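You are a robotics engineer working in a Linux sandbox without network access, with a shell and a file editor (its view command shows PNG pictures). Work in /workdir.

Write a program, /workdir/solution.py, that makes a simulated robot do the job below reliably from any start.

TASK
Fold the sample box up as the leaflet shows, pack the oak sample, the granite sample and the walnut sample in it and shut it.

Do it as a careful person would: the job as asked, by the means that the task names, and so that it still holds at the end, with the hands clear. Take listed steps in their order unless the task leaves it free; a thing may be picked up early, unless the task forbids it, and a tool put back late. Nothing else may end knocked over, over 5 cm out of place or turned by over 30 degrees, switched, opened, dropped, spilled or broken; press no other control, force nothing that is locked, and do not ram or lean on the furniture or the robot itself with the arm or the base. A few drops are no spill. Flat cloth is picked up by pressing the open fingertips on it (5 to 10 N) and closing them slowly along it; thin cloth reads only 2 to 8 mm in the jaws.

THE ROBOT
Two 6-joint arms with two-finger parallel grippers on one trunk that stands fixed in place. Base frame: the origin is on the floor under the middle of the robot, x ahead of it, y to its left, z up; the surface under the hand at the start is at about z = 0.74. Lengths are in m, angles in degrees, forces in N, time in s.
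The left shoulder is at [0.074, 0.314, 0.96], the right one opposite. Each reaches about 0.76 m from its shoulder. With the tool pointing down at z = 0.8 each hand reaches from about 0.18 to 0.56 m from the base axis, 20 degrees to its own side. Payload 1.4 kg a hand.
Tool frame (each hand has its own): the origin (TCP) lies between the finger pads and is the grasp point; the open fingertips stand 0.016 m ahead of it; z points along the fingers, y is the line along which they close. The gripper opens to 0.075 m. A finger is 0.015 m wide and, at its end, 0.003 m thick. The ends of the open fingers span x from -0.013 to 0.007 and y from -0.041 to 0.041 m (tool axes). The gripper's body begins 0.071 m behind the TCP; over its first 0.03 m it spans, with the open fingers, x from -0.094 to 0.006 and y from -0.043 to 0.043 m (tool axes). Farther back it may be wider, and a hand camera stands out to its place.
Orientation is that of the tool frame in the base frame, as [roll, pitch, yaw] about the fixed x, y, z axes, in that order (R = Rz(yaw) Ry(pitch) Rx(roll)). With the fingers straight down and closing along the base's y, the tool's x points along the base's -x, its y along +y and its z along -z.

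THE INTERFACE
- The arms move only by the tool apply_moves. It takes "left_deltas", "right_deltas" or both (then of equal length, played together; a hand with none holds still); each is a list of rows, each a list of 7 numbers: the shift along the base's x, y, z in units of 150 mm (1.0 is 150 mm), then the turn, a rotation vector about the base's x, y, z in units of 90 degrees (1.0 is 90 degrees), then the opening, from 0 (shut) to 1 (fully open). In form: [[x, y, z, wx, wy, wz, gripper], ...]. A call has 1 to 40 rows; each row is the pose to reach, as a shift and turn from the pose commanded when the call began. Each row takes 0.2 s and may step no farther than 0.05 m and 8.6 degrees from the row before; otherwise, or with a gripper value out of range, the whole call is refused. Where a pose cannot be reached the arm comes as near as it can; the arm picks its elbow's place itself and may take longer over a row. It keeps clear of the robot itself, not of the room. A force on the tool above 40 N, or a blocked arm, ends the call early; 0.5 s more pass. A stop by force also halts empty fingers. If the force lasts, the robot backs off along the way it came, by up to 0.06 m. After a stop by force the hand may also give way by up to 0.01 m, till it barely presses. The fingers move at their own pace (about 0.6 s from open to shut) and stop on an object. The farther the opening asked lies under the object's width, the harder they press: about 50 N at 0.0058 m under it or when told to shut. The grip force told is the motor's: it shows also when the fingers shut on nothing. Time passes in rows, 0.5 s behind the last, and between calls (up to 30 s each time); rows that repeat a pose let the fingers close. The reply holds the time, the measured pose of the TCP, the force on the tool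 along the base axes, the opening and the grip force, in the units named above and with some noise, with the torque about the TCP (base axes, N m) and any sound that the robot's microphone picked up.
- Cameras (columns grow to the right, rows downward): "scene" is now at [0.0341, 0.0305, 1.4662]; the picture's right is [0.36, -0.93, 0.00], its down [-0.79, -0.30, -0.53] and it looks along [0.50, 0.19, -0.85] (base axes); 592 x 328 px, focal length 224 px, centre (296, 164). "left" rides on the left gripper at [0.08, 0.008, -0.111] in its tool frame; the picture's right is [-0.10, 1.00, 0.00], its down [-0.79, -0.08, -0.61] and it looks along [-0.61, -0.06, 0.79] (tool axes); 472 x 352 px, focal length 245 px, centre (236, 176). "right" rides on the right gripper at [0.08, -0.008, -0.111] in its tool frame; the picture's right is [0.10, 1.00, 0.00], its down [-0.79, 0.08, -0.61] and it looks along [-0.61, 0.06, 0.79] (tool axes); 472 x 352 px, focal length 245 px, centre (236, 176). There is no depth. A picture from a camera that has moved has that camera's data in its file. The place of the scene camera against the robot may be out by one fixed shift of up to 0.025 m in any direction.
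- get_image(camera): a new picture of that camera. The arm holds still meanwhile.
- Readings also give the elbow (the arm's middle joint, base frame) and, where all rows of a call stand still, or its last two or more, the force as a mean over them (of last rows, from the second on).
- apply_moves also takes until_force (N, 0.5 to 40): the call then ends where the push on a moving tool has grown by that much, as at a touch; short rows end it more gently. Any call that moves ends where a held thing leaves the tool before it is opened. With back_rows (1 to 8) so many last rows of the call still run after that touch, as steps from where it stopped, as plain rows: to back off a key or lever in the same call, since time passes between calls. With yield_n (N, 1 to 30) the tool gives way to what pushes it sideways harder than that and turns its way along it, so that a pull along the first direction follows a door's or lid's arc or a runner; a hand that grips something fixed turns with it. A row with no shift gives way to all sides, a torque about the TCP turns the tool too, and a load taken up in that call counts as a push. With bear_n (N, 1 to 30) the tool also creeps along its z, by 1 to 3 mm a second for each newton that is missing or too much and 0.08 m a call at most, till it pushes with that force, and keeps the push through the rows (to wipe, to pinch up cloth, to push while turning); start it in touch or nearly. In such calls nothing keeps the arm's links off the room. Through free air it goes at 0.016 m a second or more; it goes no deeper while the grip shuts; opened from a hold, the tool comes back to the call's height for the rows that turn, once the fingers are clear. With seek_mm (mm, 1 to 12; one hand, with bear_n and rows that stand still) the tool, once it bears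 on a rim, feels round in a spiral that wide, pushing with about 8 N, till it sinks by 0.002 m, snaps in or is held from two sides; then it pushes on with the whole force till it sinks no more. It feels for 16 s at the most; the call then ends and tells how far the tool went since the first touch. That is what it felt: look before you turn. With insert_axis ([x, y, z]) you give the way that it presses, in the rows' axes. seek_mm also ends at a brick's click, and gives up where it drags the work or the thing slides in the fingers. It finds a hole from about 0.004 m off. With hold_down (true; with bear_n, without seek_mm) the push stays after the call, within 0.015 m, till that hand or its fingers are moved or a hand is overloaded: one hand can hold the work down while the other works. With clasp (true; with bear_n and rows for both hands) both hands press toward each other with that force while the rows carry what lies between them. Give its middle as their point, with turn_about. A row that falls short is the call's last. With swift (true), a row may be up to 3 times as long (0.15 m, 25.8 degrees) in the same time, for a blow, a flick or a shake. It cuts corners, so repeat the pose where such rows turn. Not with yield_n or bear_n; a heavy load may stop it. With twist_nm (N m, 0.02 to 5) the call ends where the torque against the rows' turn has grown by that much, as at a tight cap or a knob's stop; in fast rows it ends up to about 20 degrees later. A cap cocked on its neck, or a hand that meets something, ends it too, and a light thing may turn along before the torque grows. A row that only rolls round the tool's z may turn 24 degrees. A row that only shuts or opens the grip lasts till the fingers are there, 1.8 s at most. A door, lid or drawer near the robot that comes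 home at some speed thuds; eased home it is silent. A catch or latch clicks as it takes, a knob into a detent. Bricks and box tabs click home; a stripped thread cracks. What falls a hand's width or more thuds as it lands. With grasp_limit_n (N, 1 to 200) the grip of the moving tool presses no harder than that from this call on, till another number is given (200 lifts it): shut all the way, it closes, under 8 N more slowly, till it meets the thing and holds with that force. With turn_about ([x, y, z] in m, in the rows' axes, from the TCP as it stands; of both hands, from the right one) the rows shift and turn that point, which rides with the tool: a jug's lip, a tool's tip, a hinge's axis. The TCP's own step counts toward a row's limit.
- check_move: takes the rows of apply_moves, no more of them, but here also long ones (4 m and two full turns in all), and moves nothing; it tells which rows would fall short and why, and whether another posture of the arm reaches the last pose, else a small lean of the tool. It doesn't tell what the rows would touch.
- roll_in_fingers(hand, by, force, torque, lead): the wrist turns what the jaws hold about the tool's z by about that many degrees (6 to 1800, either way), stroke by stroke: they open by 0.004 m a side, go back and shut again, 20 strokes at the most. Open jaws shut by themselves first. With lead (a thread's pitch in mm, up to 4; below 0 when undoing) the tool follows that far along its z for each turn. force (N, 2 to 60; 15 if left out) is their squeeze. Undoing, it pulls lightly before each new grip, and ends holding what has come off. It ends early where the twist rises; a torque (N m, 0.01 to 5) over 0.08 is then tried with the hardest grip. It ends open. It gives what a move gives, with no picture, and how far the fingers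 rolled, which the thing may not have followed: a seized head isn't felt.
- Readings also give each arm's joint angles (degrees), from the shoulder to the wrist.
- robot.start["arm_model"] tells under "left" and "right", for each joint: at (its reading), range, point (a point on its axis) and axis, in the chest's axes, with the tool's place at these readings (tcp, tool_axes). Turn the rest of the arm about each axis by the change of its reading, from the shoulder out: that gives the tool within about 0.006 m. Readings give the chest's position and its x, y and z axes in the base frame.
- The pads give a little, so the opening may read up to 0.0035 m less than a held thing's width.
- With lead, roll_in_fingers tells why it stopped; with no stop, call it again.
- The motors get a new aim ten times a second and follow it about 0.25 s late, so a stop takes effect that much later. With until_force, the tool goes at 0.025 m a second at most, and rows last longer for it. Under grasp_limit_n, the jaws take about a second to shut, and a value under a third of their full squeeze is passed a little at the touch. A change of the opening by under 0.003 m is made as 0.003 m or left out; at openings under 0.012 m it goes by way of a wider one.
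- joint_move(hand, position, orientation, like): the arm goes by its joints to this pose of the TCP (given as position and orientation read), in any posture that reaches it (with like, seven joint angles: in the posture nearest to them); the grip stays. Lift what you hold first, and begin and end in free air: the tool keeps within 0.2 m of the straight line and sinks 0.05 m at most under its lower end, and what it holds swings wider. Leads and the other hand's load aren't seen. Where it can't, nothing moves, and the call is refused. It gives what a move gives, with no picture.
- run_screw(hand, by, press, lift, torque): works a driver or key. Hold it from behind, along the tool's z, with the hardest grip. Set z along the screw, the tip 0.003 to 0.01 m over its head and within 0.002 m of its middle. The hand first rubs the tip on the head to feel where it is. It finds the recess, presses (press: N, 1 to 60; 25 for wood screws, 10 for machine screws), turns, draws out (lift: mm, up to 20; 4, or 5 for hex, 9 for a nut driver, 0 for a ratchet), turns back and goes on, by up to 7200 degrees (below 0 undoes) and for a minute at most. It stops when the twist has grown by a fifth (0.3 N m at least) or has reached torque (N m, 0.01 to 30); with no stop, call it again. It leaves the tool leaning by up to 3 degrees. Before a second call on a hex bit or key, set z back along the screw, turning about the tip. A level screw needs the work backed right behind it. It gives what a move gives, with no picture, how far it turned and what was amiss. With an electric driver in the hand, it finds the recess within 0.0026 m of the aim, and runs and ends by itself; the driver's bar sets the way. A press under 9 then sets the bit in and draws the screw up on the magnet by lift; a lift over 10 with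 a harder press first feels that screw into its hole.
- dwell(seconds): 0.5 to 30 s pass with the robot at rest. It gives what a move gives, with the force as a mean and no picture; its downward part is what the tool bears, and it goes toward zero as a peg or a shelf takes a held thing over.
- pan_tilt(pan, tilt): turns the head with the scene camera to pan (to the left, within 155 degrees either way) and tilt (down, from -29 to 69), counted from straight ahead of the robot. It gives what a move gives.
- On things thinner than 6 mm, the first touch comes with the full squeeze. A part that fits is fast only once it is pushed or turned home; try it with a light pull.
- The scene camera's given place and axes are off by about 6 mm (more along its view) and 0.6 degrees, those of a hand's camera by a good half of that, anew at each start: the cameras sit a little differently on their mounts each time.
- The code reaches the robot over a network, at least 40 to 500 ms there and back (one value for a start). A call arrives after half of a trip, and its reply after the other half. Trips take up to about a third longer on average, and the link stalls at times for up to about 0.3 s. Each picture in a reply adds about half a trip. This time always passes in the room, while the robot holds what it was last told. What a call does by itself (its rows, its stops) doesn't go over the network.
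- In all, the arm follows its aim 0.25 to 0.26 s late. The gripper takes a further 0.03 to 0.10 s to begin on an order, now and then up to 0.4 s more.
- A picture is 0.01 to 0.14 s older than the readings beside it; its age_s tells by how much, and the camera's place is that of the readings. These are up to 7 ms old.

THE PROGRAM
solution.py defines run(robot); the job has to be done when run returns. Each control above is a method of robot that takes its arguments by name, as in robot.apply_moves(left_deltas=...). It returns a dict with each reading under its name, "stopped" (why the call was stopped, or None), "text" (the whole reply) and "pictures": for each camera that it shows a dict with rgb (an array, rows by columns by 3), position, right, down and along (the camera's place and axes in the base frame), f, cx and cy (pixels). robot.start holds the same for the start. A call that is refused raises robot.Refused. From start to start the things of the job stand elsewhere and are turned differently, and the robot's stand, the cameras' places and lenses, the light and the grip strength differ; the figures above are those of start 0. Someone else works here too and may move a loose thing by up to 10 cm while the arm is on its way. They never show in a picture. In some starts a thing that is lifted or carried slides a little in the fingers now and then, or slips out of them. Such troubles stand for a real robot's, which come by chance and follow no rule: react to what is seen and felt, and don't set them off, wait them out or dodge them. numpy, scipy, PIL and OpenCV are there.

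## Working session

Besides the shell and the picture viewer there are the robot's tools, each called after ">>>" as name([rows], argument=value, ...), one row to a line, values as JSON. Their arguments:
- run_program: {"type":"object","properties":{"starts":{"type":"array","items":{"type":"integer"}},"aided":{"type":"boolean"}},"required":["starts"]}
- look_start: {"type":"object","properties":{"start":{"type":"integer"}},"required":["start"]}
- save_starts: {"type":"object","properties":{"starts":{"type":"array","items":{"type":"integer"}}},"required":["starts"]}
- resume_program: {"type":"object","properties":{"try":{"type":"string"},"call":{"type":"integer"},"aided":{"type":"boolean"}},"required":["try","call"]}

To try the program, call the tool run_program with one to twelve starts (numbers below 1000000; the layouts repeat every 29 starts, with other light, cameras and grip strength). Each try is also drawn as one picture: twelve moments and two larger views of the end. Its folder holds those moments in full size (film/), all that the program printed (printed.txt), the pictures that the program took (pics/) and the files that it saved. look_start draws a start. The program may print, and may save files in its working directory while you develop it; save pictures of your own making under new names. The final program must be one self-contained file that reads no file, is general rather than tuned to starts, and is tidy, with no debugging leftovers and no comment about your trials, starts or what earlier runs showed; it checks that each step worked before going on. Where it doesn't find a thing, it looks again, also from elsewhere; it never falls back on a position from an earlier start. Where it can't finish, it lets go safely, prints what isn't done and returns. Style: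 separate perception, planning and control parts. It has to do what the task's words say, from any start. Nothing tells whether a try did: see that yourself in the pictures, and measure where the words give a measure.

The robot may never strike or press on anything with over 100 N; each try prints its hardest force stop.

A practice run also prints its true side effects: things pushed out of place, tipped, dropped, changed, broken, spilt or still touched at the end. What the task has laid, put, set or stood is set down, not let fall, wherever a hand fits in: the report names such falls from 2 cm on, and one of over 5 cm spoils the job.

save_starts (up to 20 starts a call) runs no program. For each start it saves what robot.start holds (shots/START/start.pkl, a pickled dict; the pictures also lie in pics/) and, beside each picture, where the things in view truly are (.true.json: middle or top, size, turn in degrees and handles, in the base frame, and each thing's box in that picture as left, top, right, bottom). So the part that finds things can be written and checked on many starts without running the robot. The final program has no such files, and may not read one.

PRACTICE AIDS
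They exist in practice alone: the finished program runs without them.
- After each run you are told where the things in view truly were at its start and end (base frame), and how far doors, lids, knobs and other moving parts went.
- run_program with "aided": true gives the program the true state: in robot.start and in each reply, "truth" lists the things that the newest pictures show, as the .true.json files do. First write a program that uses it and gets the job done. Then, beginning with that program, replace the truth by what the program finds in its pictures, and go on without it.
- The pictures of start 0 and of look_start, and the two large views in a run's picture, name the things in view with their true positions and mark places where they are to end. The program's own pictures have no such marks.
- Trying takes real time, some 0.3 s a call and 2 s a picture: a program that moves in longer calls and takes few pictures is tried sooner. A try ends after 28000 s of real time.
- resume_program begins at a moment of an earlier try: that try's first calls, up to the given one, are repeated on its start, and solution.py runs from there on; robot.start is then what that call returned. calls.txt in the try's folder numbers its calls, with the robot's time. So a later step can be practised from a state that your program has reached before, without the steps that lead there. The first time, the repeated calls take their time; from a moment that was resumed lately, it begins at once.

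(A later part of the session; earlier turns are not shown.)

>>> resume_program(try="086_start124", call=293, aided=true)

```text
start 124: the program ran to its end; ended at 647 s after 40 calls; force stops 0; side effects: sample box lid is still touched; picture: runs/089_start124/film.png
truly, at the start (base frame, m): sample box middle [0.413, -0.183, 0.741], turned -108.0 degrees; oak sample middle [0.532, 0.275, 0.758], turned -177.0 degrees; sample box inside top [0.414, -0.184, 0.743], turned -108.0 degrees; granite sample middle [0.538, 0.169, 0.758], turned -177.0 degrees; walnut sample middle [0.544, 0.064, 0.758], turned -177.0 degrees; orange work t-shirt middle [0.337, 0.173, 0.751], its own corners (two of the hem, then the upper outer ends) [[0.292, 0.33, 0.749], [0.384, 0.33, 0.75], [0.437, 0.228, 0.75], [0.236, 0.228, 0.75]], the middle of its top edge [0.337, 0.356, 0.742], 28% lying open; sample box wall top middle [0.29, -0.143, 0.741], turned to -0.0 degrees (shut 90.0, open 0.0); sample box front wall middle [0.316, -0.152, 0.741], turned to -0.0 degrees (shut 90.0, open 0.0); sample box inner wall middle [0.264, -0.135, 0.741], turned to -0.0 degrees (shut 90.0, open 0.0); sample box left front ear middle [0.354, -0.032, 0.741], turned to -0.0 degrees (shut 90.0, open 0.0); sample box left side middle [0.452, -0.063, 0.741], turned to 0.0 degrees (shut 90.0, open 0.0); sample box right front ear middle [0.276, -0.271, 0.741], turned to -0.0 degrees (shut 90.0, open 0.0); sample board middle [0.538, 0.169, 0.744], turned -177.0 degrees; sample box right side middle [0.374, -0.303, 0.741], turned to 0.0 degrees (shut 90.0, open 0.0); sample box back wall middle [0.509, -0.215, 0.741], turned to -0.0 degrees (shut 90.0, open 0.0); sample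 box left back ear middle [0.548, -0.095, 0.741], turned to 0.0 degrees (shut 90.0, open 0.0)
truly, at the end (base frame, m): sample box middle [0.387, -0.34, 0.742], turned 2.0 degrees; sample box inside top [0.387, -0.338, 0.743], turned 2.0 degrees; granite sample middle [0.538, 0.169, 0.758], turned -177.0 degrees; walnut sample middle [0.544, 0.064, 0.758], turned -177.0 degrees; sample box front wall middle [0.39, -0.416, 0.766], turned to 89.7 degrees (shut 90.0, open 0.0); sample box inner wall middle [0.389, -0.409, 0.768], turned to 105.7 degrees (shut 90.0, open 0.0); sample box lid flap middle [0.377, -0.051, 0.742], turned to 0.5 degrees (shut 90.0, open 0.0); sample box wall top middle [0.389, -0.413, 0.792], turned to 73.2 degrees (shut 90.0, open 0.0); sample box lid middle [0.38, -0.143, 0.741], turned to 0.3 degrees (shut 90.0, open 0.0); sample box right front ear middle [0.462, -0.411, 0.767], turned to 89.6 degrees (shut 90.0, open 0.0); sample box left side middle [0.285, -0.343, 0.766], turned to 88.5 degrees (shut 90.0, open 0.0); sample box right side middle [0.489, -0.336, 0.766], turned to 88.5 degrees (shut 90.0, open 0.0); sample box left lid wing middle [0.264, -0.144, 0.742], turned to 0.1 degrees (shut 90.0, open 0.0); sample box right lid wing middle [0.495, -0.135, 0.742], turned to 0.0 degrees (shut 90.0, open 0.0); sample box back wall middle [0.383, -0.238, 0.742], turned to -0.4 degrees (shut 90.0, open 0.0); sample box left back ear middle [0.275, -0.244, 0.766], turned to -12.2 degrees (shut 90.0, open 0.0)
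truly, parts that move: sample box wall top turns from 90 (shut) to 0 (open) degrees: -0 at the start, -0 to 97.8 on the way, 73.2 at the end; sample box front wall turns from 90 (shut) to 0 (open) degrees: -0 at the start, -0 to 91.6 on the way, 89.7 at the end; sample box inner wall turns from 90 (shut) to 0 (open) degrees: -0 at the start, -0 to 109.7 on the way, 105.7 at the end; sample box left front ear turns from 90 (shut) to 0 (open) degrees: -0 at the start, -0 to 99.5 on the way, 89.6 at the end; sample box left side turns from 90 (shut) to 0 (open) degrees: 0 at the start, 0 to 90.3 on the way, 88.5 at the end; sample box right front ear turns from 90 (shut) to 0 (open) degrees: -0 at the start, -0 to 99.8 on the way, 89.6 at the end; sample box right side turns from 90 (shut) to 0 (open) degrees: 0 at the start, 0 to 90.3 on the way, 88.5 at the end; sample box back wall turns from 90 (shut) to 0 (open) degrees: -0 at the start, -0.9 to -0 on the way, -0.4 at the end
[306] shut fr=90.0 wa=70.4 in=109.7 w 8.60 tip [-73   9  10] err [ 2 -2 -3] [ 0 -1  0] F [0 0 1
[309] sq14 push8 fr=89.9 wa=70.6 in=109.5 w 8.60 tip [-74   9   9] err [ 1 -2 -4] [0 0 0] F [1 2 8
[312] sq14 push14 fr=89.9 wa=70.7 in=109.5 w 8.60 tip [-74  10   9] err [ 1 -1 -4] [ 0 -1  0] F [ 2  3 12
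[315] sq14 push18 fr=89.9 wa=70.8 in=109.4 w 8.60 tip [-74  10   9] err [ 1 -1 -4] [ 0 -1  0] F [ 2  2 17
[318] sq14 push22 fr=89.9 wa=70.9 in=109.3 w 8.60 tip [-73  10   9] err [ 1 -1 -4] [ 0 -1  0] F [ 1  1 20
[321] sq14 push26 fr=89.9 wa=71.2 in=109.0 w 8.60 tip [-73  10   9] err [ 1 -1 -4] [ 0 -1  0] F [ 0  2 25
[324] sq14 push30 fr=89.9 wa=71.4 in=108.8 w 8.60 tip [-73  14   6] err [ 2  3 -7] [ 1 -1  0] F [ 1  1 27
[327] sq14 push34 fr=89.9 wa=71.9 in=108.3 w 8.60 tip [-72  16   4] err [ 2  4 -9] [ 1 -1  0] F [ 1 -1 29
[330] eased fr=89.9 wa=72.1 in=108.1 w 8.60 tip [-75   9  10] err [ 0 -2 -3] [ 0 -1  0] F [1 1 0
[333] open fr=89.7 wa=73.1 in=105.7 w 39.60 tip [-75  10  10] err [ 0 -1 -3] [ 0 -1  0] F [1 0 1] 
[333] LATE in 4
4@293 93s
```

```bash
cd /workdir; ls; wc -l prog/*.py; cat mk.sh; cat exp/x8.py
```

```text
__pycache__
dbg.py
exp
last.sh
mk.sh
mont.py
pics
prog
prog_074
prog_083
prog_085
resume.pkl
rs.sh
runs
shots
solution.py
src
start0
tab.py
v
  293 prog/p1_geo.py
  395 prog/p2_see.py
  110 prog/p3_samples.py
  595 prog/p4_plan.py
  275 prog/p5_ctl.py
  475 prog/p6_job.py
 2143 total
#!/bin/bash
# mk.sh [final | python lines appended after the practice layer]
cd /workdir
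if [ "$1" = final ]; then cat prog/p*.py > solution.py; else cat prog/p*.py dbg.py > solution.py; for l in "$@"; do if [ -f "$l" ]; then cat "$l"; else echo "$l"; fi >> solution.py; done; fi
python3 -m py_compile solution.py
def state(job,what):
    rig,a=job.rig,job.right
    for k in ('front wall','wall top','inner wall'): D['truth'].pop('sample box '+k,None)
    rig.picture();rig.picture(a)
    say(what,*[f"{k[:2]}={D['truth'].get('sample box '+k,{}).get('now','?')}" for k in ('front wall','wall top','inner wall')],f'w {a.width:.2f}',place(a)[2:-6],loud=True)
def roll(job):
    rig,a=job.rig,job.right;box=job.box
    plan=job.approach(a,lambda box:front_plans(box,roll_plan))
    rig.perform(a,plan[:5]);state(job,'shut')
    T=plan[4].aims[0].T
    for sq,pushes in ((14,(8,14,18,22,26,30,34)),):
        for f in pushes:
            rig.move({a:[Aim(T,0,-f*Z)]},hold=3,squeeze=sq);state(job,f'sq{sq} push{f}')
    rig.move({a:[Aim(T,0)]},hold=3,squeeze=sq);state(job,'eased')
    rig.move({a:[Aim(T,40)]},hold=3);state(job,'open')
    raise Late()
Job.roll_front_wall=roll
```

```bash
cd /workdir; cat prog/p1_geo.py prog/p4_plan.py
```

```text
"""Fold the sample box as its leaflet shows, pack the three samples in it and shut it.

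Poses are 4 x 4 matrices in metres. Numbers written out are in millimetres, degrees and newtons.
The file has five parts: models, perception, planning, control and the job.
"""
import copy
import itertools
import re
from collections import namedtuple

import cv2
import numpy as np
from scipy.ndimage import map_coordinates
from scipy.optimize import least_squares
from scipy.spatial.transform import Rotation

X, Y, Z = np.eye(3)
TABLE = 0.74


class Trouble(Exception):
    """A step cannot be done."""


# ---------------------------------------------------------------------------------------------
# Models: poses, the box, the samples, the hand and the arm
# ---------------------------------------------------------------------------------------------

def unit(v):
    return np.asarray(v, float) / np.linalg.norm(v)


def sin(deg):
    return np.sin(np.radians(deg))


def cos(deg):
    return np.cos(np.radians(deg))


def wrap(deg):
    return (deg + 180) % 360 - 180


def heading(v):
    return np.degrees(np.arctan2(v[1], v[0]))


def spin(vector):
    return cv2.Rodrigues(np.asarray(vector, float))[0]


def unspin(R):
    return Rotation.from_matrix(R[:3, :3]).as_rotvec()


def pose(p=(0, 0, 0), R=np.eye(3)):
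    T = np.eye(4)
    T[:3, :3], T[:3, 3] = R, p
    return T


def from_axes(p, axes):
    return pose(p, Rotation.from_matrix(np.array(axes).T).as_matrix())


def shift(x=0, y=0, z=0):
    return pose(np.array([x, y, z]) / 1000)


def turn(axis, deg, about=(0, 0, 0)):
    R, centre = spin(unit(axis) * np.radians(deg)), np.array(about) / 1000
    return pose(centre - R @ centre, R)


def nudge(x):
    """A small change of pose: three shifts and three turns."""
    return pose(np.asarray(x[:3]) / 1000, spin(np.radians(x[3:])))


def offset(T):
    return np.r_[T[:3, 3] * 1000, np.degrees(unspin(T))]


def inverse(T):
    return pose(-T[:3, :3].T @ T[:3, 3], T[:3, :3].T)


def apply(T, points):
    return np.asarray(points) @ T[:3, :3].T + T[:3, 3]


def blend(A, B, s):
    R = spin(s * unspin(B[:3, :3] @ A[:3, :3].T)) @ A[:3, :3]
    return pose(A[:3, 3] + s * (B[:3, 3] - A[:3, 3]), R)


def apart(A, B):
    """Distance and angle between two poses."""
    angle = np.degrees(np.linalg.norm(unspin(A[:3, :3] @ B[:3, :3].T)))
    return 1000 * np.linalg.norm(A[:3, 3] - B[:3, 3]), angle


def up(T, height):
    return shift(z=height) @ T


def on_table(x, y, yaw=0, z=TABLE):
    return pose([x, y, z]) @ turn(Z, yaw)


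# The box frame lies on the table under the middle of the floor: x from the front wall to the
# back wall, y toward side +1. Outlines are those of the flat blank. The floor and the back wall
# both turn about the crease between them, so that either of the two may lie on the table.
Panel = namedtuple('Panel', 'parent about axis outline')
Box = namedtuple('Box', 'pose angles')
CARD = 3
WALL = 49
BACK_CREASE = (76.5, 0, 1.5)


def make_panels():
    def mirrored(*half):
        return list(half) + [(x, -y) for x, y in half[::-1]]

    panels = {
        'floor': Panel(None, BACK_CREASE, Y, mirrored((-76.5, 101.5), (76.5, 101.5))),
        'front': Panel('floor', (-76.5, 0, 1.5), Y, mirrored((-125.6, 101), (-76.5, 101))),
        'top': Panel('front', (-125.6, 0, 1.5), Y, mirrored((-132.4, 98.5), (-125.6, 98.5))),
        'inner': Panel('top', (-132.4, 0, 1.5), Y, mirrored((-180.3, 96), (-132.4, 98.5))),
        'back': Panel(None, BACK_CREASE, -Y, mirrored((76.5, 100.5), (125.4, 100.5))),
        'lid': Panel('back', (125.4, 0, 1.5), -Y, mirrored((125.4, 97), (269.5, 97))),
        'tuck': Panel('lid', (269.5, 0, 1.5), -Y, mirrored((269.5, 91), (310, 79.5)))}
    for s in (1, -1):
        def sided(*points):
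            return [(x, s * y) for x, y in points][::s]

        panels['side', s] = Panel('floor', (0, s * 101.5, 1.5), s * X, sided(
            (-73.2, 150.5), (73.2, 150.5), (73.2, 101.5), (-73.2, 101.5)))
        panels['front ear', s] = Panel(('side', s), (-73.2, 0, 1.5), Y, sided(
            (-133, 103), (-133, 139.5), (-114, 148.7), (-73.2, 148.7), (-73.2, 103)))
        panels['back ear', s] = Panel(('side', s), (73.2, 0, 1.5), -Y, sided(
            (73.2, 148), (111, 148), (130, 138.5), (130, 103), (73.2, 103)))
        panels['wing', s] = Panel('lid', (0, s * 97, 1.5), s * X, sided(
            (131, 97), (137, 111), (149, 123), (173, 137.3), (246, 137.3), (263, 97)))
    return panels


def lineage(name):
    return [] if name is None else [name] + lineage(PANELS[name].parent)


PANELS = make_panels()
NAMES = list(PANELS)
MOVES_WITH = np.array([[hinge in lineage(name) for hinge in NAMES] for name in NAMES])
OUTLINES = [np.c_[p.outline, [CARD / 2] * len(p.outline)] / 1000 for p in PANELS.values()]


def bent(box, angles):
    return Box(box.pose, {**box.angles, **angles})


def frames(box):
    """For each panel, the pose that takes its points from the flat blank to where they are."""
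    out = {None: box.pose}
    for name, p in PANELS.items():
        out[name] = out[p.parent] @ turn(p.axis, box.angles.get(name, 0), p.about)
    return np.array([out[name] for name in NAMES])


def frame(box, name):
    return frames(box)[NAMES.index(name)]


def corners(box):
    return [apply(T, outline) for T, outline in zip(frames(box), OUTLINES)]


# A sample's frame lies under its middle, with x along its length.
Sample = namedtuple('Sample', 'pose score')
MATERIAL = {'oak': 'wood', 'granite': 'stone', 'walnut': 'wood'}
SAMPLE_SIZE = np.array([75, 50, 19])
SAMPLE_CORNERS = SAMPLE_SIZE / 1000 * list(itertools.product((-0.5, 0.5), (-0.5, 0.5), (0, 1)))
BOARD = 9

DOWN = pose(R=np.diag([-1., 1, -1]))
TIP = 16
OPEN = 75
FINGER_ENDS = np.array([[5.4, 39.2, TIP], [5.4, -39.2, TIP]]) / 1000
# Outer corners of the camera and of the gripper's body, in the tool frame.
BULK = np.array([(x, s * y, z) for s in (1, -1) for x, y, z in
                 ((97, 29, -98), (111, 29, -116), (12, 55, -71), (-94, 55, -71))]) / 1000
# The room that a sample in the jaws may take up.
LOAD = np.array(list(itertools.product((-42, 52), (-25, 25), (-25, 40)))) / 1000


def hand_hulls(T, width):
    """Convex pieces that cover the fingers and the gripper's body."""
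    slices = [(TIP, -5, 3), (0, -20, 6), (-52, -66, 22), (-72, -84, 22)]
    parts = [[(x, s * (width / 2 + y), z) for z, back, thick in piece for x in (7, back)
              for y in (0, thick)] for s in (1, -1) for piece in (slices[:2], slices[1:])]
    parts.append(list(itertools.product((-94, 12), (-62, 62), (-69, -100))))
    return [apply(T, np.array(part) / 1000) for part in parts]


def link_hulls(T, joints):
    """Convex pieces that cover the links and the hand's camera."""
    cube = np.array(list(itertools.product((-0.04, 0.04), repeat=3)))
    ends = [*joints[1:5], apply(T, [-0.044, 0, -0.1]), apply(T, [0.07, 0, -0.13])]
    return [np.r_[a + cube, b + cube] for a, b in zip(ends, ends[1:])]


JOINTS = [0, 1, 3, 4, 5, 6]


class Chain:
    """Kinematics of one arm, in the base frame; joint angles are in radians."""

    def __init__(self, model, chest):
        self.at = np.radians(model['at'])[JOINTS]
        self.range = np.radians(model['range'])[JOINTS]
        self.point = apply(chest, np.array(model['point'])[JOINTS])
        self.axis = np.array([chest[:3, :3] @ unit(a) for a in np.array(model['axis'])[JOINTS]])
        self.tool = chest @ from_axes(model['tcp'], model['tool_axes'])

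    def corrected(self, x):
        """The same arm with offsets x[:6] in its joints and x[6:12] in its stand."""
        stand = pose(self.point[0]) @ nudge(x[6:12]) @ pose(-self.point[0])
        chain = copy.copy(self)
        chain.at = self.at - np.radians(x[:6])
        chain.point = apply(stand, self.point)
        chain.axis = self.axis @ stand[:3, :3].T
        chain.tool = stand @ self.tool
        return chain

    def forward(self, q):
        """The tool's pose, its Jacobian and the places of the joints."""
        R, t, points, axes = np.eye(3), np.zeros(3), np.empty((6, 3)), np.empty((6, 3))
        for i in range(6):
            points[i], axes[i] = R @ self.point[i] + t, R @ self.axis[i]
            Ri = spin(self.axis[i] * (q[i] - self.at[i]))
            t, R = t + R @ (self.point[i] - Ri @ self.point[i]), R @ Ri
        T = pose(t, R) @ self.tool
        return T, np.r_[np.cross(axes, T[:3, 3] - points).T, axes.T], points

    def solve(self, T, q, room=0.0):
        """Joint angles near q for the pose T, so far from their stops, and whether they reach it."""
        weight, limits = np.array([1, 1, 1, 0.2, 0.2, 0.2]), self.range + [room, -room]
        for _ in range(40):
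            q = np.clip(q, *limits.T)
            now, J, _ = self.forward(q)
            miss = weight * np.r_[T[:3, 3] - now[:3, 3], unspin(T[:3, :3] @ now[:3, :3].T)]
            if np.linalg.norm(miss) < 1e-4:
                break
            J = weight[:, None] * J
            step = np.linalg.solve(J.T @ J + 1e-4 * np.eye(6), J.T @ miss)
            q = q + step * 0.35 / max(np.abs(step).max(), 0.35)
        return np.clip(q, *limits.T), np.linalg.norm(miss) < 0.002

    def search(self, T, q, room=0.0):
        """As solve, but also from other postures."""
        facing = heading(T[:3, 3] - 0.2 * T[:3, 2] - self.point[0])
        postures = ([20, 80, 70, 90, 0], [50, 60, 10, 90, 0], [20, 100, 40, 50, -60],
                    [20, 100, 40, 130, 60])
        for seed in [q] + [np.radians([facing, *rest]) for rest in postures]:
            q, reached = self.solve(T, seed, room)
            if reached:
                break
        return q, reached

    def bearing(self, T):
        return heading(T[:3, 3] - self.point[0])

    def inward(self, T):
        """The level direction from a pose to the shoulder."""
        return unit((self.point[0] - T[:3, 3]) * [1, 1, 0])

    def spans(self, T):
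        """A quick test of whether the wrist is near enough to the shoulder."""
        wrist = apply(T, [-0.044, 0, -0.24]) - self.point[0]
        return np.hypot(np.hypot(*wrist[:2]) - 0.02, wrist[2] - 0.041) < 0.506

    def follows(self, poses, q, room=0.05):
        """Whether the arm can go through these poses without changing its posture."""
        if not all(self.spans(T) for T in poses):
            return False
        q, reached = self.search(poses[0], q, room)
        for T in poses[1:]:
            if reached:
                q, reached = self.solve(T, q, room)
        return reached


# ---------------------------------------------------------------------------------------------
# Planning: each planner yields plans, best first. A plan is a list of strokes that begins and
# ends in free air. An aim tells the tool's pose, its opening and the load that it is to exert.
# ---------------------------------------------------------------------------------------------

NOTHING = np.zeros(3)
HARDEST = 200
Aim = namedtuple('Aim', 'T width force torque', defaults=(NOTHING, NOTHING))
Stroke = namedtuple('Stroke', 'aims step hold squeeze exact', defaults=(25, 1, HARDEST, False))
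ramp = np.interp


def attitude(yaw=0, lean=0, pitch=0):
    """The hand pointing down: lean rolls it about its x, pitch points it away from its camera."""
    return turn(Z, yaw) @ turn(X, lean) @ turn(Y, -pitch) @ DOWN


def pointing(point, bearing, lean):
    """The hand at a point, leaning so that it points along a bearing, its camera to the side."""
    return pose(point) @ turn(Z, bearing) @ turn(Y, -lean) @ attitude(90)


def tilted(chain, T, deg, about=None):
    """A pose tilted about a point so that the hand comes nearer to the shoulder."""
    about = T[:3, 3] if about is None else about
    return turn(np.cross(Z, chain.inward(T)), deg, 1000 * about) @ T


def tips(T, width=0, force=NOTHING, torque=NOTHING, finger=0):
    """The aim that puts the middle of the fingertips at T, or the inner face of one finger."""
    tool = T @ shift(0, -finger * width / 2, -TIP)
    return Aim(tool, width, force, torque + np.cross(T[:3, 3] - tool[:3, 3], force))


def lifted(aim, height):
    return Aim(up(aim.T, height), aim.width)


def loaded(aim, share):
    return aim._replace(force=share * aim.force, torque=share * aim.torque)


def moved(plan, T):
    return [stroke._replace(aims=[aim._replace(T=T @ aim.T) for aim in stroke.aims]) for stroke in plan]


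def within_reach(chain, q, plan):
    """The harder a plan presses, the farther it has to keep the joints from their stops."""
    aims = [aim for stroke in plan for aim in stroke.aims]
    room = np.radians(3 + 0.2 * max(np.linalg.norm(aim.force) for aim in aims))
    return chain.follows([aim.T for aim in aims], q, room)


def tip_height(aim):
    return 1000 * (apply(aim.T, [0, 0, TIP / 1000])[2] - TABLE)


def aloft(chain, q, aim, height):
    """An aim above the given one with the fingertips at least so high over the table."""
    T = up(aim.T, max(0, height - tip_height(aim)))
    for pull, tilt in ((0, 0), (20, 0), (40, 0), (60, 10), (90, 15), (120, 25), (160, 30)):
        over = tilted(chain, pose(pull / 1000 * chain.inward(T)) @ T, tilt)
        if chain.follows([over], q):
            return Aim(over, aim.width)
    return Aim(aim.T, aim.width)


# --- looking ---

PARK = {'left': pose([0.26, 0.3, 1.0]) @ attitude(),
        'right': pose([0.27, -0.46, 1.0]) @ attitude(-37)}
CAMERA = np.array([0.08, 0, -0.111])
HEAD_VIEWS = [(-25, 55), (-10, 60), (-40, 50), (-25, 66), (0, 50)]
# Tool poses for calibration, from the point looked at: x, y, z, yaw, lean and pitch.
CALIBRATION_VIEWS = {
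    'right': [(-60, 0, 260, 0, 0, -8), (-60, 0, 130, 0, 0, 0), (-30, -130, 100, 0, 55, 25),
              (-60, -50, 100, -40, -10, 10), (0, 40, 140, -85, 0, 0), (0, 60, 250, -80, 0, -5),
              (-20, 110, 110, 0, -50, 30), (60, -30, 130, 30, 10, 30), (20, 0, 150, 10, 25, 5),
              (0, -60, 140, 85, 0, 0), (-20, -70, 250, 75, 0, -5)],
    'left': [(-60, 180, 220, -60, 0, 10), (-40, 130, 140, -60, 0, 25), (-60, 100, 110, -90, 0, 30),
             (-60, 100, 100, -140, 35, 0), (0, 140, 130, -100, 20, 35), (40, 130, 110, -50, 0, 45),
             (-100, 80, 120, -20, -30, 15), (-100, 60, 100, 0, -35, 10), (20, 130, 110, 30, -45, 0)]}


def calibration_views(chain, point, view):
    T = pose(point) @ shift(*view[:3]) @ attitude(*view[3:])
    for pull in (0, 0.03, 0.06, 0.09):
        yield [Stroke([Aim(pose(pull * chain.inward(T)) @ T, OPEN)])]


def survey_views(chain, point, bearing, height=370):
    """Views of a point from high up, looking along a bearing or against it, the jaws shut."""
    for tilt, aside in itertools.product((0, 8, 16, 24, 32), (0, 20, -20)):
        own = chain.bearing(pose(point))
        for yaw in sorted((bearing + aside, bearing + aside + 180), key=lambda a: abs(wrap(a - own))):
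            camera = pose(point) @ turn(Z, yaw) @ shift(-0.4 * height, 0, height) @ attitude(pitch=-8)
            yield [Stroke([Aim(tilted(chain, camera @ pose(-CAMERA), tilt, point), 0)])]
< truncated lines 391-603 >
... crease = wall @ from_axes(np.array([end * 73.2, s * 127, 1.5]) / 1000,
                              [-end * X, np.cross(-s * Y, -end * X), -s * Y])
    finger = np.sign(crease[:3, 1] @ wall[:3, 2])

    def at(angle, tilt, clear=7, share=1):
        radius = ramp(angle, [0, 70, 110], [52, 38, 42])
        along = -radius * cos(angle) - 1.5 * sin(angle)
        inward = radius * sin(angle) - 1.5 * cos(angle) - ramp(angle, [60, 95], [6, 0])
        across = cos(angle) * ramp(clear, [0, 3], [angle < 90, 1])
        drag = ramp(angle - start, [0, 20, 70, 100], [0, 1.2, 1, 0])
        force = share * 0.026 * max(angle - start + 10, 0) * (
            sin(angle) * crease[:3, 0] + across * wall[:3, 2])
        force += share * drag * (cos(angle) * crease[:3, 0] - sin(angle) * wall[:3, 2])
        T = tilted(chain, crease @ shift(along - ramp(angle, [0, 70], [0, 7]), finger * inward), tilt)
        return tips(T, max(inward + 1.5 + clear, 4), force, finger=finger)

    for tilt in (0, 4, -4, 8, -8, 12, -12, 16, 20):
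        first, last = at(start - 14, tilt, share=0), at(80, tilt, 8, 0)
        back = zip(np.linspace(top - 10, 95, 6), np.linspace(0.8, 0, 6))
        yield [Stroke([lifted(first, 50), first]),
               Stroke([at(a, tilt, ramp(a, [110, 140], [7, 0])) for a in np.linspace(start, top, 22)],
                      hold=4),
               Stroke([*(at(a, tilt, -1.5, share) for a, share in back), last, lifted(last, 50)])]


def front_grip(box, u, z, lean=0, pitch=22):
    """The jaws across the front wall, with the camera toward the robot."""
    return box.pose @ shift(u, 0, z) @ attitude(-90, lean, ramp(lean, [-30, 0, 20], [2, 8, pitch]))


def front_point(angles, name, radius, depth=0):
    """The place (u, z) on a panel of the front so far from its crease and under its outer face."""
    face = frame(Box(np.eye(4), dict(zip(('front', 'top', 'inner'), angles))), name)
    return 1000 * apply(face, np.array([PANELS[name].about[0] - radius, 0, depth]) / 1000)[::2]


def front_force(box, angle, normal, along=0):
    """A force on a panel of the front that stands at an angle: on its face, and toward its root."""
    return box.pose[:3, :3] @ turn(Y, angle)[:3, :3] @ [along, 0, normal]


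def front_plans(box, plan):
    for pitch, aside in ((22, 12), (28, 12), (28, 20), (34, 20), (34, 28)):
        yield plan(Box(box.pose @ shift(y=aside), box.angles), pitch)


def raise_plan(box, pitch):
    """One finger lifts the front wall by the inner wall's edge, and overbends it so that it goes
    slack. The other then backs it just under its top, while the hand leans to crease it there."""
    moment, start = 0.28, box.angles.get('front', 0)

    def on_edge(front, normal, along, out=0, depth=20, steep=-2):
        angles = front, *np.minimum(0.3 * (front - start), 9) * np.ones(2)
        T = front_grip(box, *front_point(angles, 'inner', 48 + out),
                       min(22, 90 - sum(angles) - steep), pitch)
        return tips(T @ shift(z=depth), ramp(front, [6, 40], [OPEN, 30]),
                    front_force(box, sum(angles), normal, along), finger=-1)

    def backed(front, top, foot, head, steep=3, play=0):
        """foot and head are the shares of the full moment in the wall's two creases."""
        angles = front, top, 11 * head
        lean = 90 - sum(angles) - steep
        anchor = front_point(angles, 'front', WALL - 9, CARD + play / 2)
        width = (anchor - front_point(angles, 'inner', 48)) @ [cos(lean), sin(lean)]
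        force = front_force(box, front, (foot - head) * moment / 0.049)
        return tips(front_grip(box, *anchor, lean), width + play / 2, force,
                    (foot + 4 * head) / 5 * moment * box.pose[:3, 1], 1)

    first, free = on_edge(start, 0, 0, 15), backed(44, 42, 0, 0, 6, 24)
    lift = [on_edge(a, ramp(a - start, [0, 25, 65], [0, 1.5, 2.7]),
                    ramp(a, [0, 25, 45, 65], [5.5, 5, 2.5, 2]), 0, ramp(a, [45, 84], [20, 30]))
            for a in np.linspace(start, 84, 22)]
    deeper = [on_edge(70, 1.5, 1, 0, 32, 3), on_edge(58, 0.5, 0.5, 0, 34, 8),
              on_edge(58, 0.5, 1, 0, 61, 8)]
    bend = [backed(*state) for state in
            ((70, 10, 1, 0.6, 7, 8), (88, 13, 1.1, 1, 5, 2), (88, 26, 1, 1), (82, 38, 0.8, 1),
             (68, 54, 0.5, 1), (54, 70, 0.2, 1), (40, 86, 0, 1, 2))]
    return [Stroke([lifted(first, 70), first, on_edge(start, 0, 0), lift[0]], 15, 2),
            Stroke(lift + deeper, 8), Stroke(bend, 10, 4),
            Stroke([backed(42, 62, 0, 0.4), backed(44, 42, 0, 0, 6, 6), free], 10),
            Stroke([lifted(free, 80)])]


def roll_plan(box, pitch):
    """One finger pushes the creased inner wall over into the tray, and the jaws close the fold.

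    The front wall has to stand upright against the ears, no more and no less, by the time the
    inner wall comes down on them. The outer finger keeps it there.
    """
    def on_face(front, top, inner, radius, push, press, lean, gap=0, out=0):
        angles = front, max(top, box.angles['top']), max(inner, box.angles['inner'])
        u, z = front_point(angles, 'inner', radius, -out)
        T = front_grip(box, u, z, lean, pitch) @ shift(-7, -ramp(lean, [0, 20], [0, 3]))
        width = min((u + 78.5 + gap) / cos(lean) - ramp(lean, [0, 20], [0, 3]), 60)
        return tips(T, width, front_force(box, 90, push, press), finger=1)

    first = on_face(42, 42, 0, 32, 0, 0, 22, 150, 25)
    upright = [on_face(*state) for state in (
        (42, 42, 0, 32, 0, 0, 22, 150), (58, 46, 2, 32, 1.8, 0.4, 20, 100),
        (73, 53, 4, 32, 2.6, 1.3, 20, 60), (85, 61, 6, 33, 3, 2.4, 20, 24))]
    level = [on_face(87, 68, 8, 34, 2.4, 3.8, 18, 12), on_face(88, 78, 10, 35, 1.3, 6, 14, 3)]
    down = [on_face(89, 88, 13, 36, 0.5, 8, 10), on_face(90, 96, 22, 37, 0.3, 9, 6),
            on_face(90, 96, 40, 38, 1, 8, 3),
            tips(front_grip(box, -63, SEAT), 31, front_force(box, 90, 1.2, 6))]
    shut = [tips(front_grip(box, -73.1, SEAT), w, front_force(box, 90, 1, 3)) for w in (11, 0)]
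    return [Stroke([lifted(first, 50), first]), Stroke(upright, 8, exact=True),
            Stroke(level, 6, exact=True), Stroke(down, 6, exact=True), Stroke(shut, 3, 4),
            *seat_strokes(box)]


def seat_strokes(box):
    """With the rolled wall lightly in the jaws, pushes down, so that the tabs find their slots."""
    high, low = front_grip(box, -73.1, SEAT), front_grip(box, -73.1, 5)
    push = [tips(high, 0, -16 * Z)] * 4 + [tips(low, 0, -16 * Z)] * 3
    return [Stroke(push + [tips(low)], 4, 1, 14), *leave_strokes(low, 70)]


def seat_plans(box):
    yield take_strokes(front_grip(box, -73.1, SEAT), 50) + seat_strokes(box)


def click_plans(box, aside):
    """Presses on the top of the rolled wall, so that its tabs go home."""
    T = box.pose @ shift(-72, aside, 54) @ attitude(-30)
    yield [Stroke([tips(up(T, 40)), tips(T)], 12),
           *(Stroke([tips(T, force=-press * Z)], hold=3) for press in (8, 16, 28)),
           Stroke([tips(T), tips(up(T, 40))])]



# --- packing ---

FEEL = 10
SEARCH_POINTS = [np.array([x, y, TABLE]) for x in (0.6, 0.45, 0.3)
                 for y in (0.15, 0.35, -0.05, -0.25, -0.45)]


def at_hand(point):
    """Whether a point is near enough to a shoulder to be looked at closely."""
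    return np.hypot(point[0] - 0.06, abs(point[1]) - 0.3) < 0.74


def sample_views(chain, point, asides):
    """Views in which a point lies well clear of the fingers, as steep as they can be."""
    for slant, aside in itertools.product((20, 28, 34, 40, 46, 52, 57), asides):
        camera = (pose(point) @ turn(Z, chain.bearing(pose(point)) + aside)
                  @ shift(-300 * sin(slant) / cos(slant), 0, 300) @ attitude(pitch=slant - 16))
        yield [Stroke([Aim(camera @ pose(-CAMERA), 0)])]


def fouls(box, T, lowest):
    """Whether the gripper's body or the camera would touch the box or come too near the table."""
    middle, rays = T @ shift(z=-120), 1.05 * (BULK + [0, 0, 0.12])
    return (depths(inverse(middle) @ frames(box), rays).min() < 1
            or apply(T, BULK)[:, 2].min() < TABLE + lowest / 1000)


def hovering(chain, aim, height):
    return Aim(pose(height / 3000 * chain.inward(aim.T)) @ up(aim.T, height), aim.width)


def pick_plans(chain, box, sample, most=9):
    """Takes a sample across its width, in ways that are no more awkward than most.

    The open fingers first feel for what it lies on. Far out, the hand is turned toward the
    shoulder: it comes down by the sample's end, slides along its near side, and the jaws square it.
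    """
    def awkward(way):
        (skew, short), pitch, lean = way
        return (skew / 16) ** 2 + (short / 16) ** 2 + (pitch / 20 - 1) ** 2 + (lean / 6) ** 2

    off = wrap(2 * (chain.bearing(sample) - heading(sample[:, 0]))) / 2
    foot, side = pose(sample[:3, 3]) @ turn(Z, chain.bearing(sample) - off), np.sign(off)
    skews = [*itertools.product((0, 8, 15), (0, 10, 20)), (22, 5), (22, 12), (30, 6)]
    ways = itertools.product(skews, (0, 10, 20, 27, 34, 40, 45, 48), (0, 5, 10))
    for (skew, short), pitch, lean in sorted((w for w in ways if awkward(w) <= most), key=awkward):
        def jaws(width, along=0, across=0):
            height = 2 + 25 * sin(lean) + 7 * sin(pitch)
            return tips(foot @ shift(along - short, side * across, height)
                        @ attitude(side * skew, side * lean, pitch), width)

        shut, way_in = jaws(0), [jaws(min(66 + skew, OPEN))] * 2
        if skew > 20:
            back, snug = 48 - short - 37.5 * sin(skew), 37.5 * cos(skew) - 6 * sin(skew) - 25
            way_in = [jaws(OPEN, -back, -5), jaws(OPEN, -back, snug), jaws(OPEN, 0, snug)]
        if chain.spans(shut.T) and not fouls(box, shut.T, 34 if skew < 20 else 22):
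            yield [Stroke([hovering(chain, way_in[0], 60), lifted(way_in[0], 28)]),
                   Stroke([lifted(way_in[0], -FEEL)], 8, 2),
                   Stroke([*way_in, *way_in[-1:] * 2, shut], 6, 3),
                   Stroke([lifted(shut, 15), hovering(chain, shut, 60)], 12)]


def draw_plans(chain, sample):
    """Draws a sample that lies too far out a little toward the shoulder.

    The fingertips hook over its far edge, or else press on it as far out as they can.
    """
    inward = chain.inward(sample) / 1000
    top = apply(sample, np.array([16 * np.sign(inward @ sample[:3, 0]), 0, SAMPLE_SIZE[2]]) / 1000)
    for beyond, lean in itertools.product((36, 28, 18, 8), (42, 48, 53, 57)):
        first, last = (pointing(top + (by - beyond) * inward, chain.bearing(sample), lean)
                       for by in (0, 24))
        yield [Stroke([hovering(chain, tips(first), 60), tips(up(first, 18))]),
               Stroke([tips(first), tips(first, force=-4 * Z)], 6, 2),
               Stroke([tips(last, force=3 * unit(inward) - 4 * Z)], 4, 3),
               Stroke([tips(last), hovering(chain, tips(last), 60)], 12)]


def held_pose(plan, sample):
    """Where a sample lies in the tool frame once the jaws have squared it."""
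    T = plan[2].aims[-1].T
    foot, normal = apply(inverse(T), sample[:3, 3]) * [1, 0, 1], unit(T[2, :3] * [1, 0, 1])
    return from_axes(foot, [np.cross(Y, normal), Y, normal])


def put_plans(chain, box, held, packed):
    """Sets a sample on the tray's floor beside those that are packed, or else on one of them.

    These are given in the box frame. If the hand has to be pitched otherwise than it was, the
    sample turns in the loosened jaws.
    """
    def taken(v):
        return any(abs(1000 * other[1, 3] - v) < 44 for other in packed)

    def awkward(way):
        v, u, _, change, lean = way
        return 30 * slots[v] + v / 19 + (u / 15) ** 2 + (change / 12) ** 2 + (lean / 6) ** 2

    slots = {v: taken(v) for v in (-57, 0, 57)}
    ways = itertools.product(slots, (-12, 0, 12, 24), (0, 180), (0, 8, -8, 16, -16, -24),
                             (0, 5, -5, 10, -10))
    for v, u, yaw, change, lean in sorted(ways, key=awkward):
        T = (box.pose @ shift(u, v, CARD + SAMPLE_SIZE[2] * slots[v]) @ turn(Z, yaw)
             @ turn(Y, -change) @ turn(X, lean) @ inverse(held))
        down, free = Aim(T, 0), Aim(T, 58)
        if chain.spans(T) and not fouls(box, T, 12):
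            yield [Stroke([hovering(chain, down, 100), lifted(down, 70), lifted(down, 20)], 12),
                   Stroke([down, Aim(T, 0, -5 * Z)], 5, 2, 20), Stroke([down, free], hold=4),
                   Stroke([lifted(free, 62), hovering(chain, free, 100)], 15)]


def in_tray(box, sample):
    """Whether a sample lies in the tray, clear of where the lid's flaps will go."""
    points = 1000 * apply(inverse(box.pose) @ sample, SAMPLE_CORNERS)
    return (points > [-64, -94, -10]).all() and (points < [80, 94, 48]).all()


# --- shutting: the two hands' plans have their strokes side by side ---

AJAR = 68


def lid_plans(box):
    """The left fingertips push the lid over, and down once the tuck flap is in."""
    def on_lid(back, lid, push, clear=3):
        face, total = frame(bent(box, {'back': back, 'lid': lid}), 'lid'), back + lid
        point = apply(face, np.array([ramp(total, [40, 110], [245, 225]), 0, -clear]) / 1000)
        lean = ramp(total, [40, 90, 160], [70, 65, last])
        return tips(pointing(point, heading(box.pose[:, 0]) - 180 + aside, lean), 0, push * face[:3, 2])

    back, lid = min(box.angles['back'], 82), min(box.angles.get('lid', 0), AJAR - 10)
    for aside, last in itertools.product((12, 20, 4, 28), (42, 48)):
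        first = on_lid(back, lid, 0, 22)
        behind = [Aim(first.T @ shift(z=-by), 0) for by in (70, 50)]
        upright = [on_lid(a, max(lid, (a - back) / 4), (a - back) / 30) for a in np.linspace(back, 82, 10)]
        over = [on_lid(ramp(a, [50, AJAR], [82, 88]), a, ramp(a, [50, AJAR], [1.4, 2.5]))
                for a in np.linspace(max(lid, 13), AJAR, 12)]
        yield [Stroke([lifted(behind[0], 30), behind[1], first]), Stroke(upright + over), Stroke([]),
               Stroke([on_lid(88, AJAR, push) for push in (2.5, 3, 4.5, 5)]),
               Stroke([on_lid(90, a, 8) for a in (72, 75, 78, 81)]), Stroke([]),
               Stroke([*(on_lid(90, a, 10) for a in (84, 87, 90)), on_lid(90, 90, 14)]),
               Stroke([on_lid(90, 90, 0), on_lid(90, 90, 0, 40)])]


def tuck_plans(box):
    """The right fingertips keep the box from sliding, then push the tuck flap in over the wall."""
    def at(u, z, lean, push=0):
        return tips(box.pose @ shift(u, 0, z) @ attitude(-90, lean), 0, push * (box.pose[:3, 0] + 0.4 * Z))

    stop = at(-82, 42, 35)
    yield [Stroke([Aim(up(stop.T @ shift(z=-30), 40), 0), Aim(stop.T @ shift(z=-12), 0), stop]),
           Stroke([]), Stroke([at(-108, 45, 35), at(-108, 56, 14)]),
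           Stroke([at(u, 56, 14, ramp(u, [-94, -84, -66], [0, 4, 6]))
                   for u in (-98, -92, -86, -82, -78, -74, -71, -68, -65)]),
           Stroke([]), Stroke([at(-80, 58, 14), at(-105, 75, 20)]), Stroke([]), Stroke([])]
```

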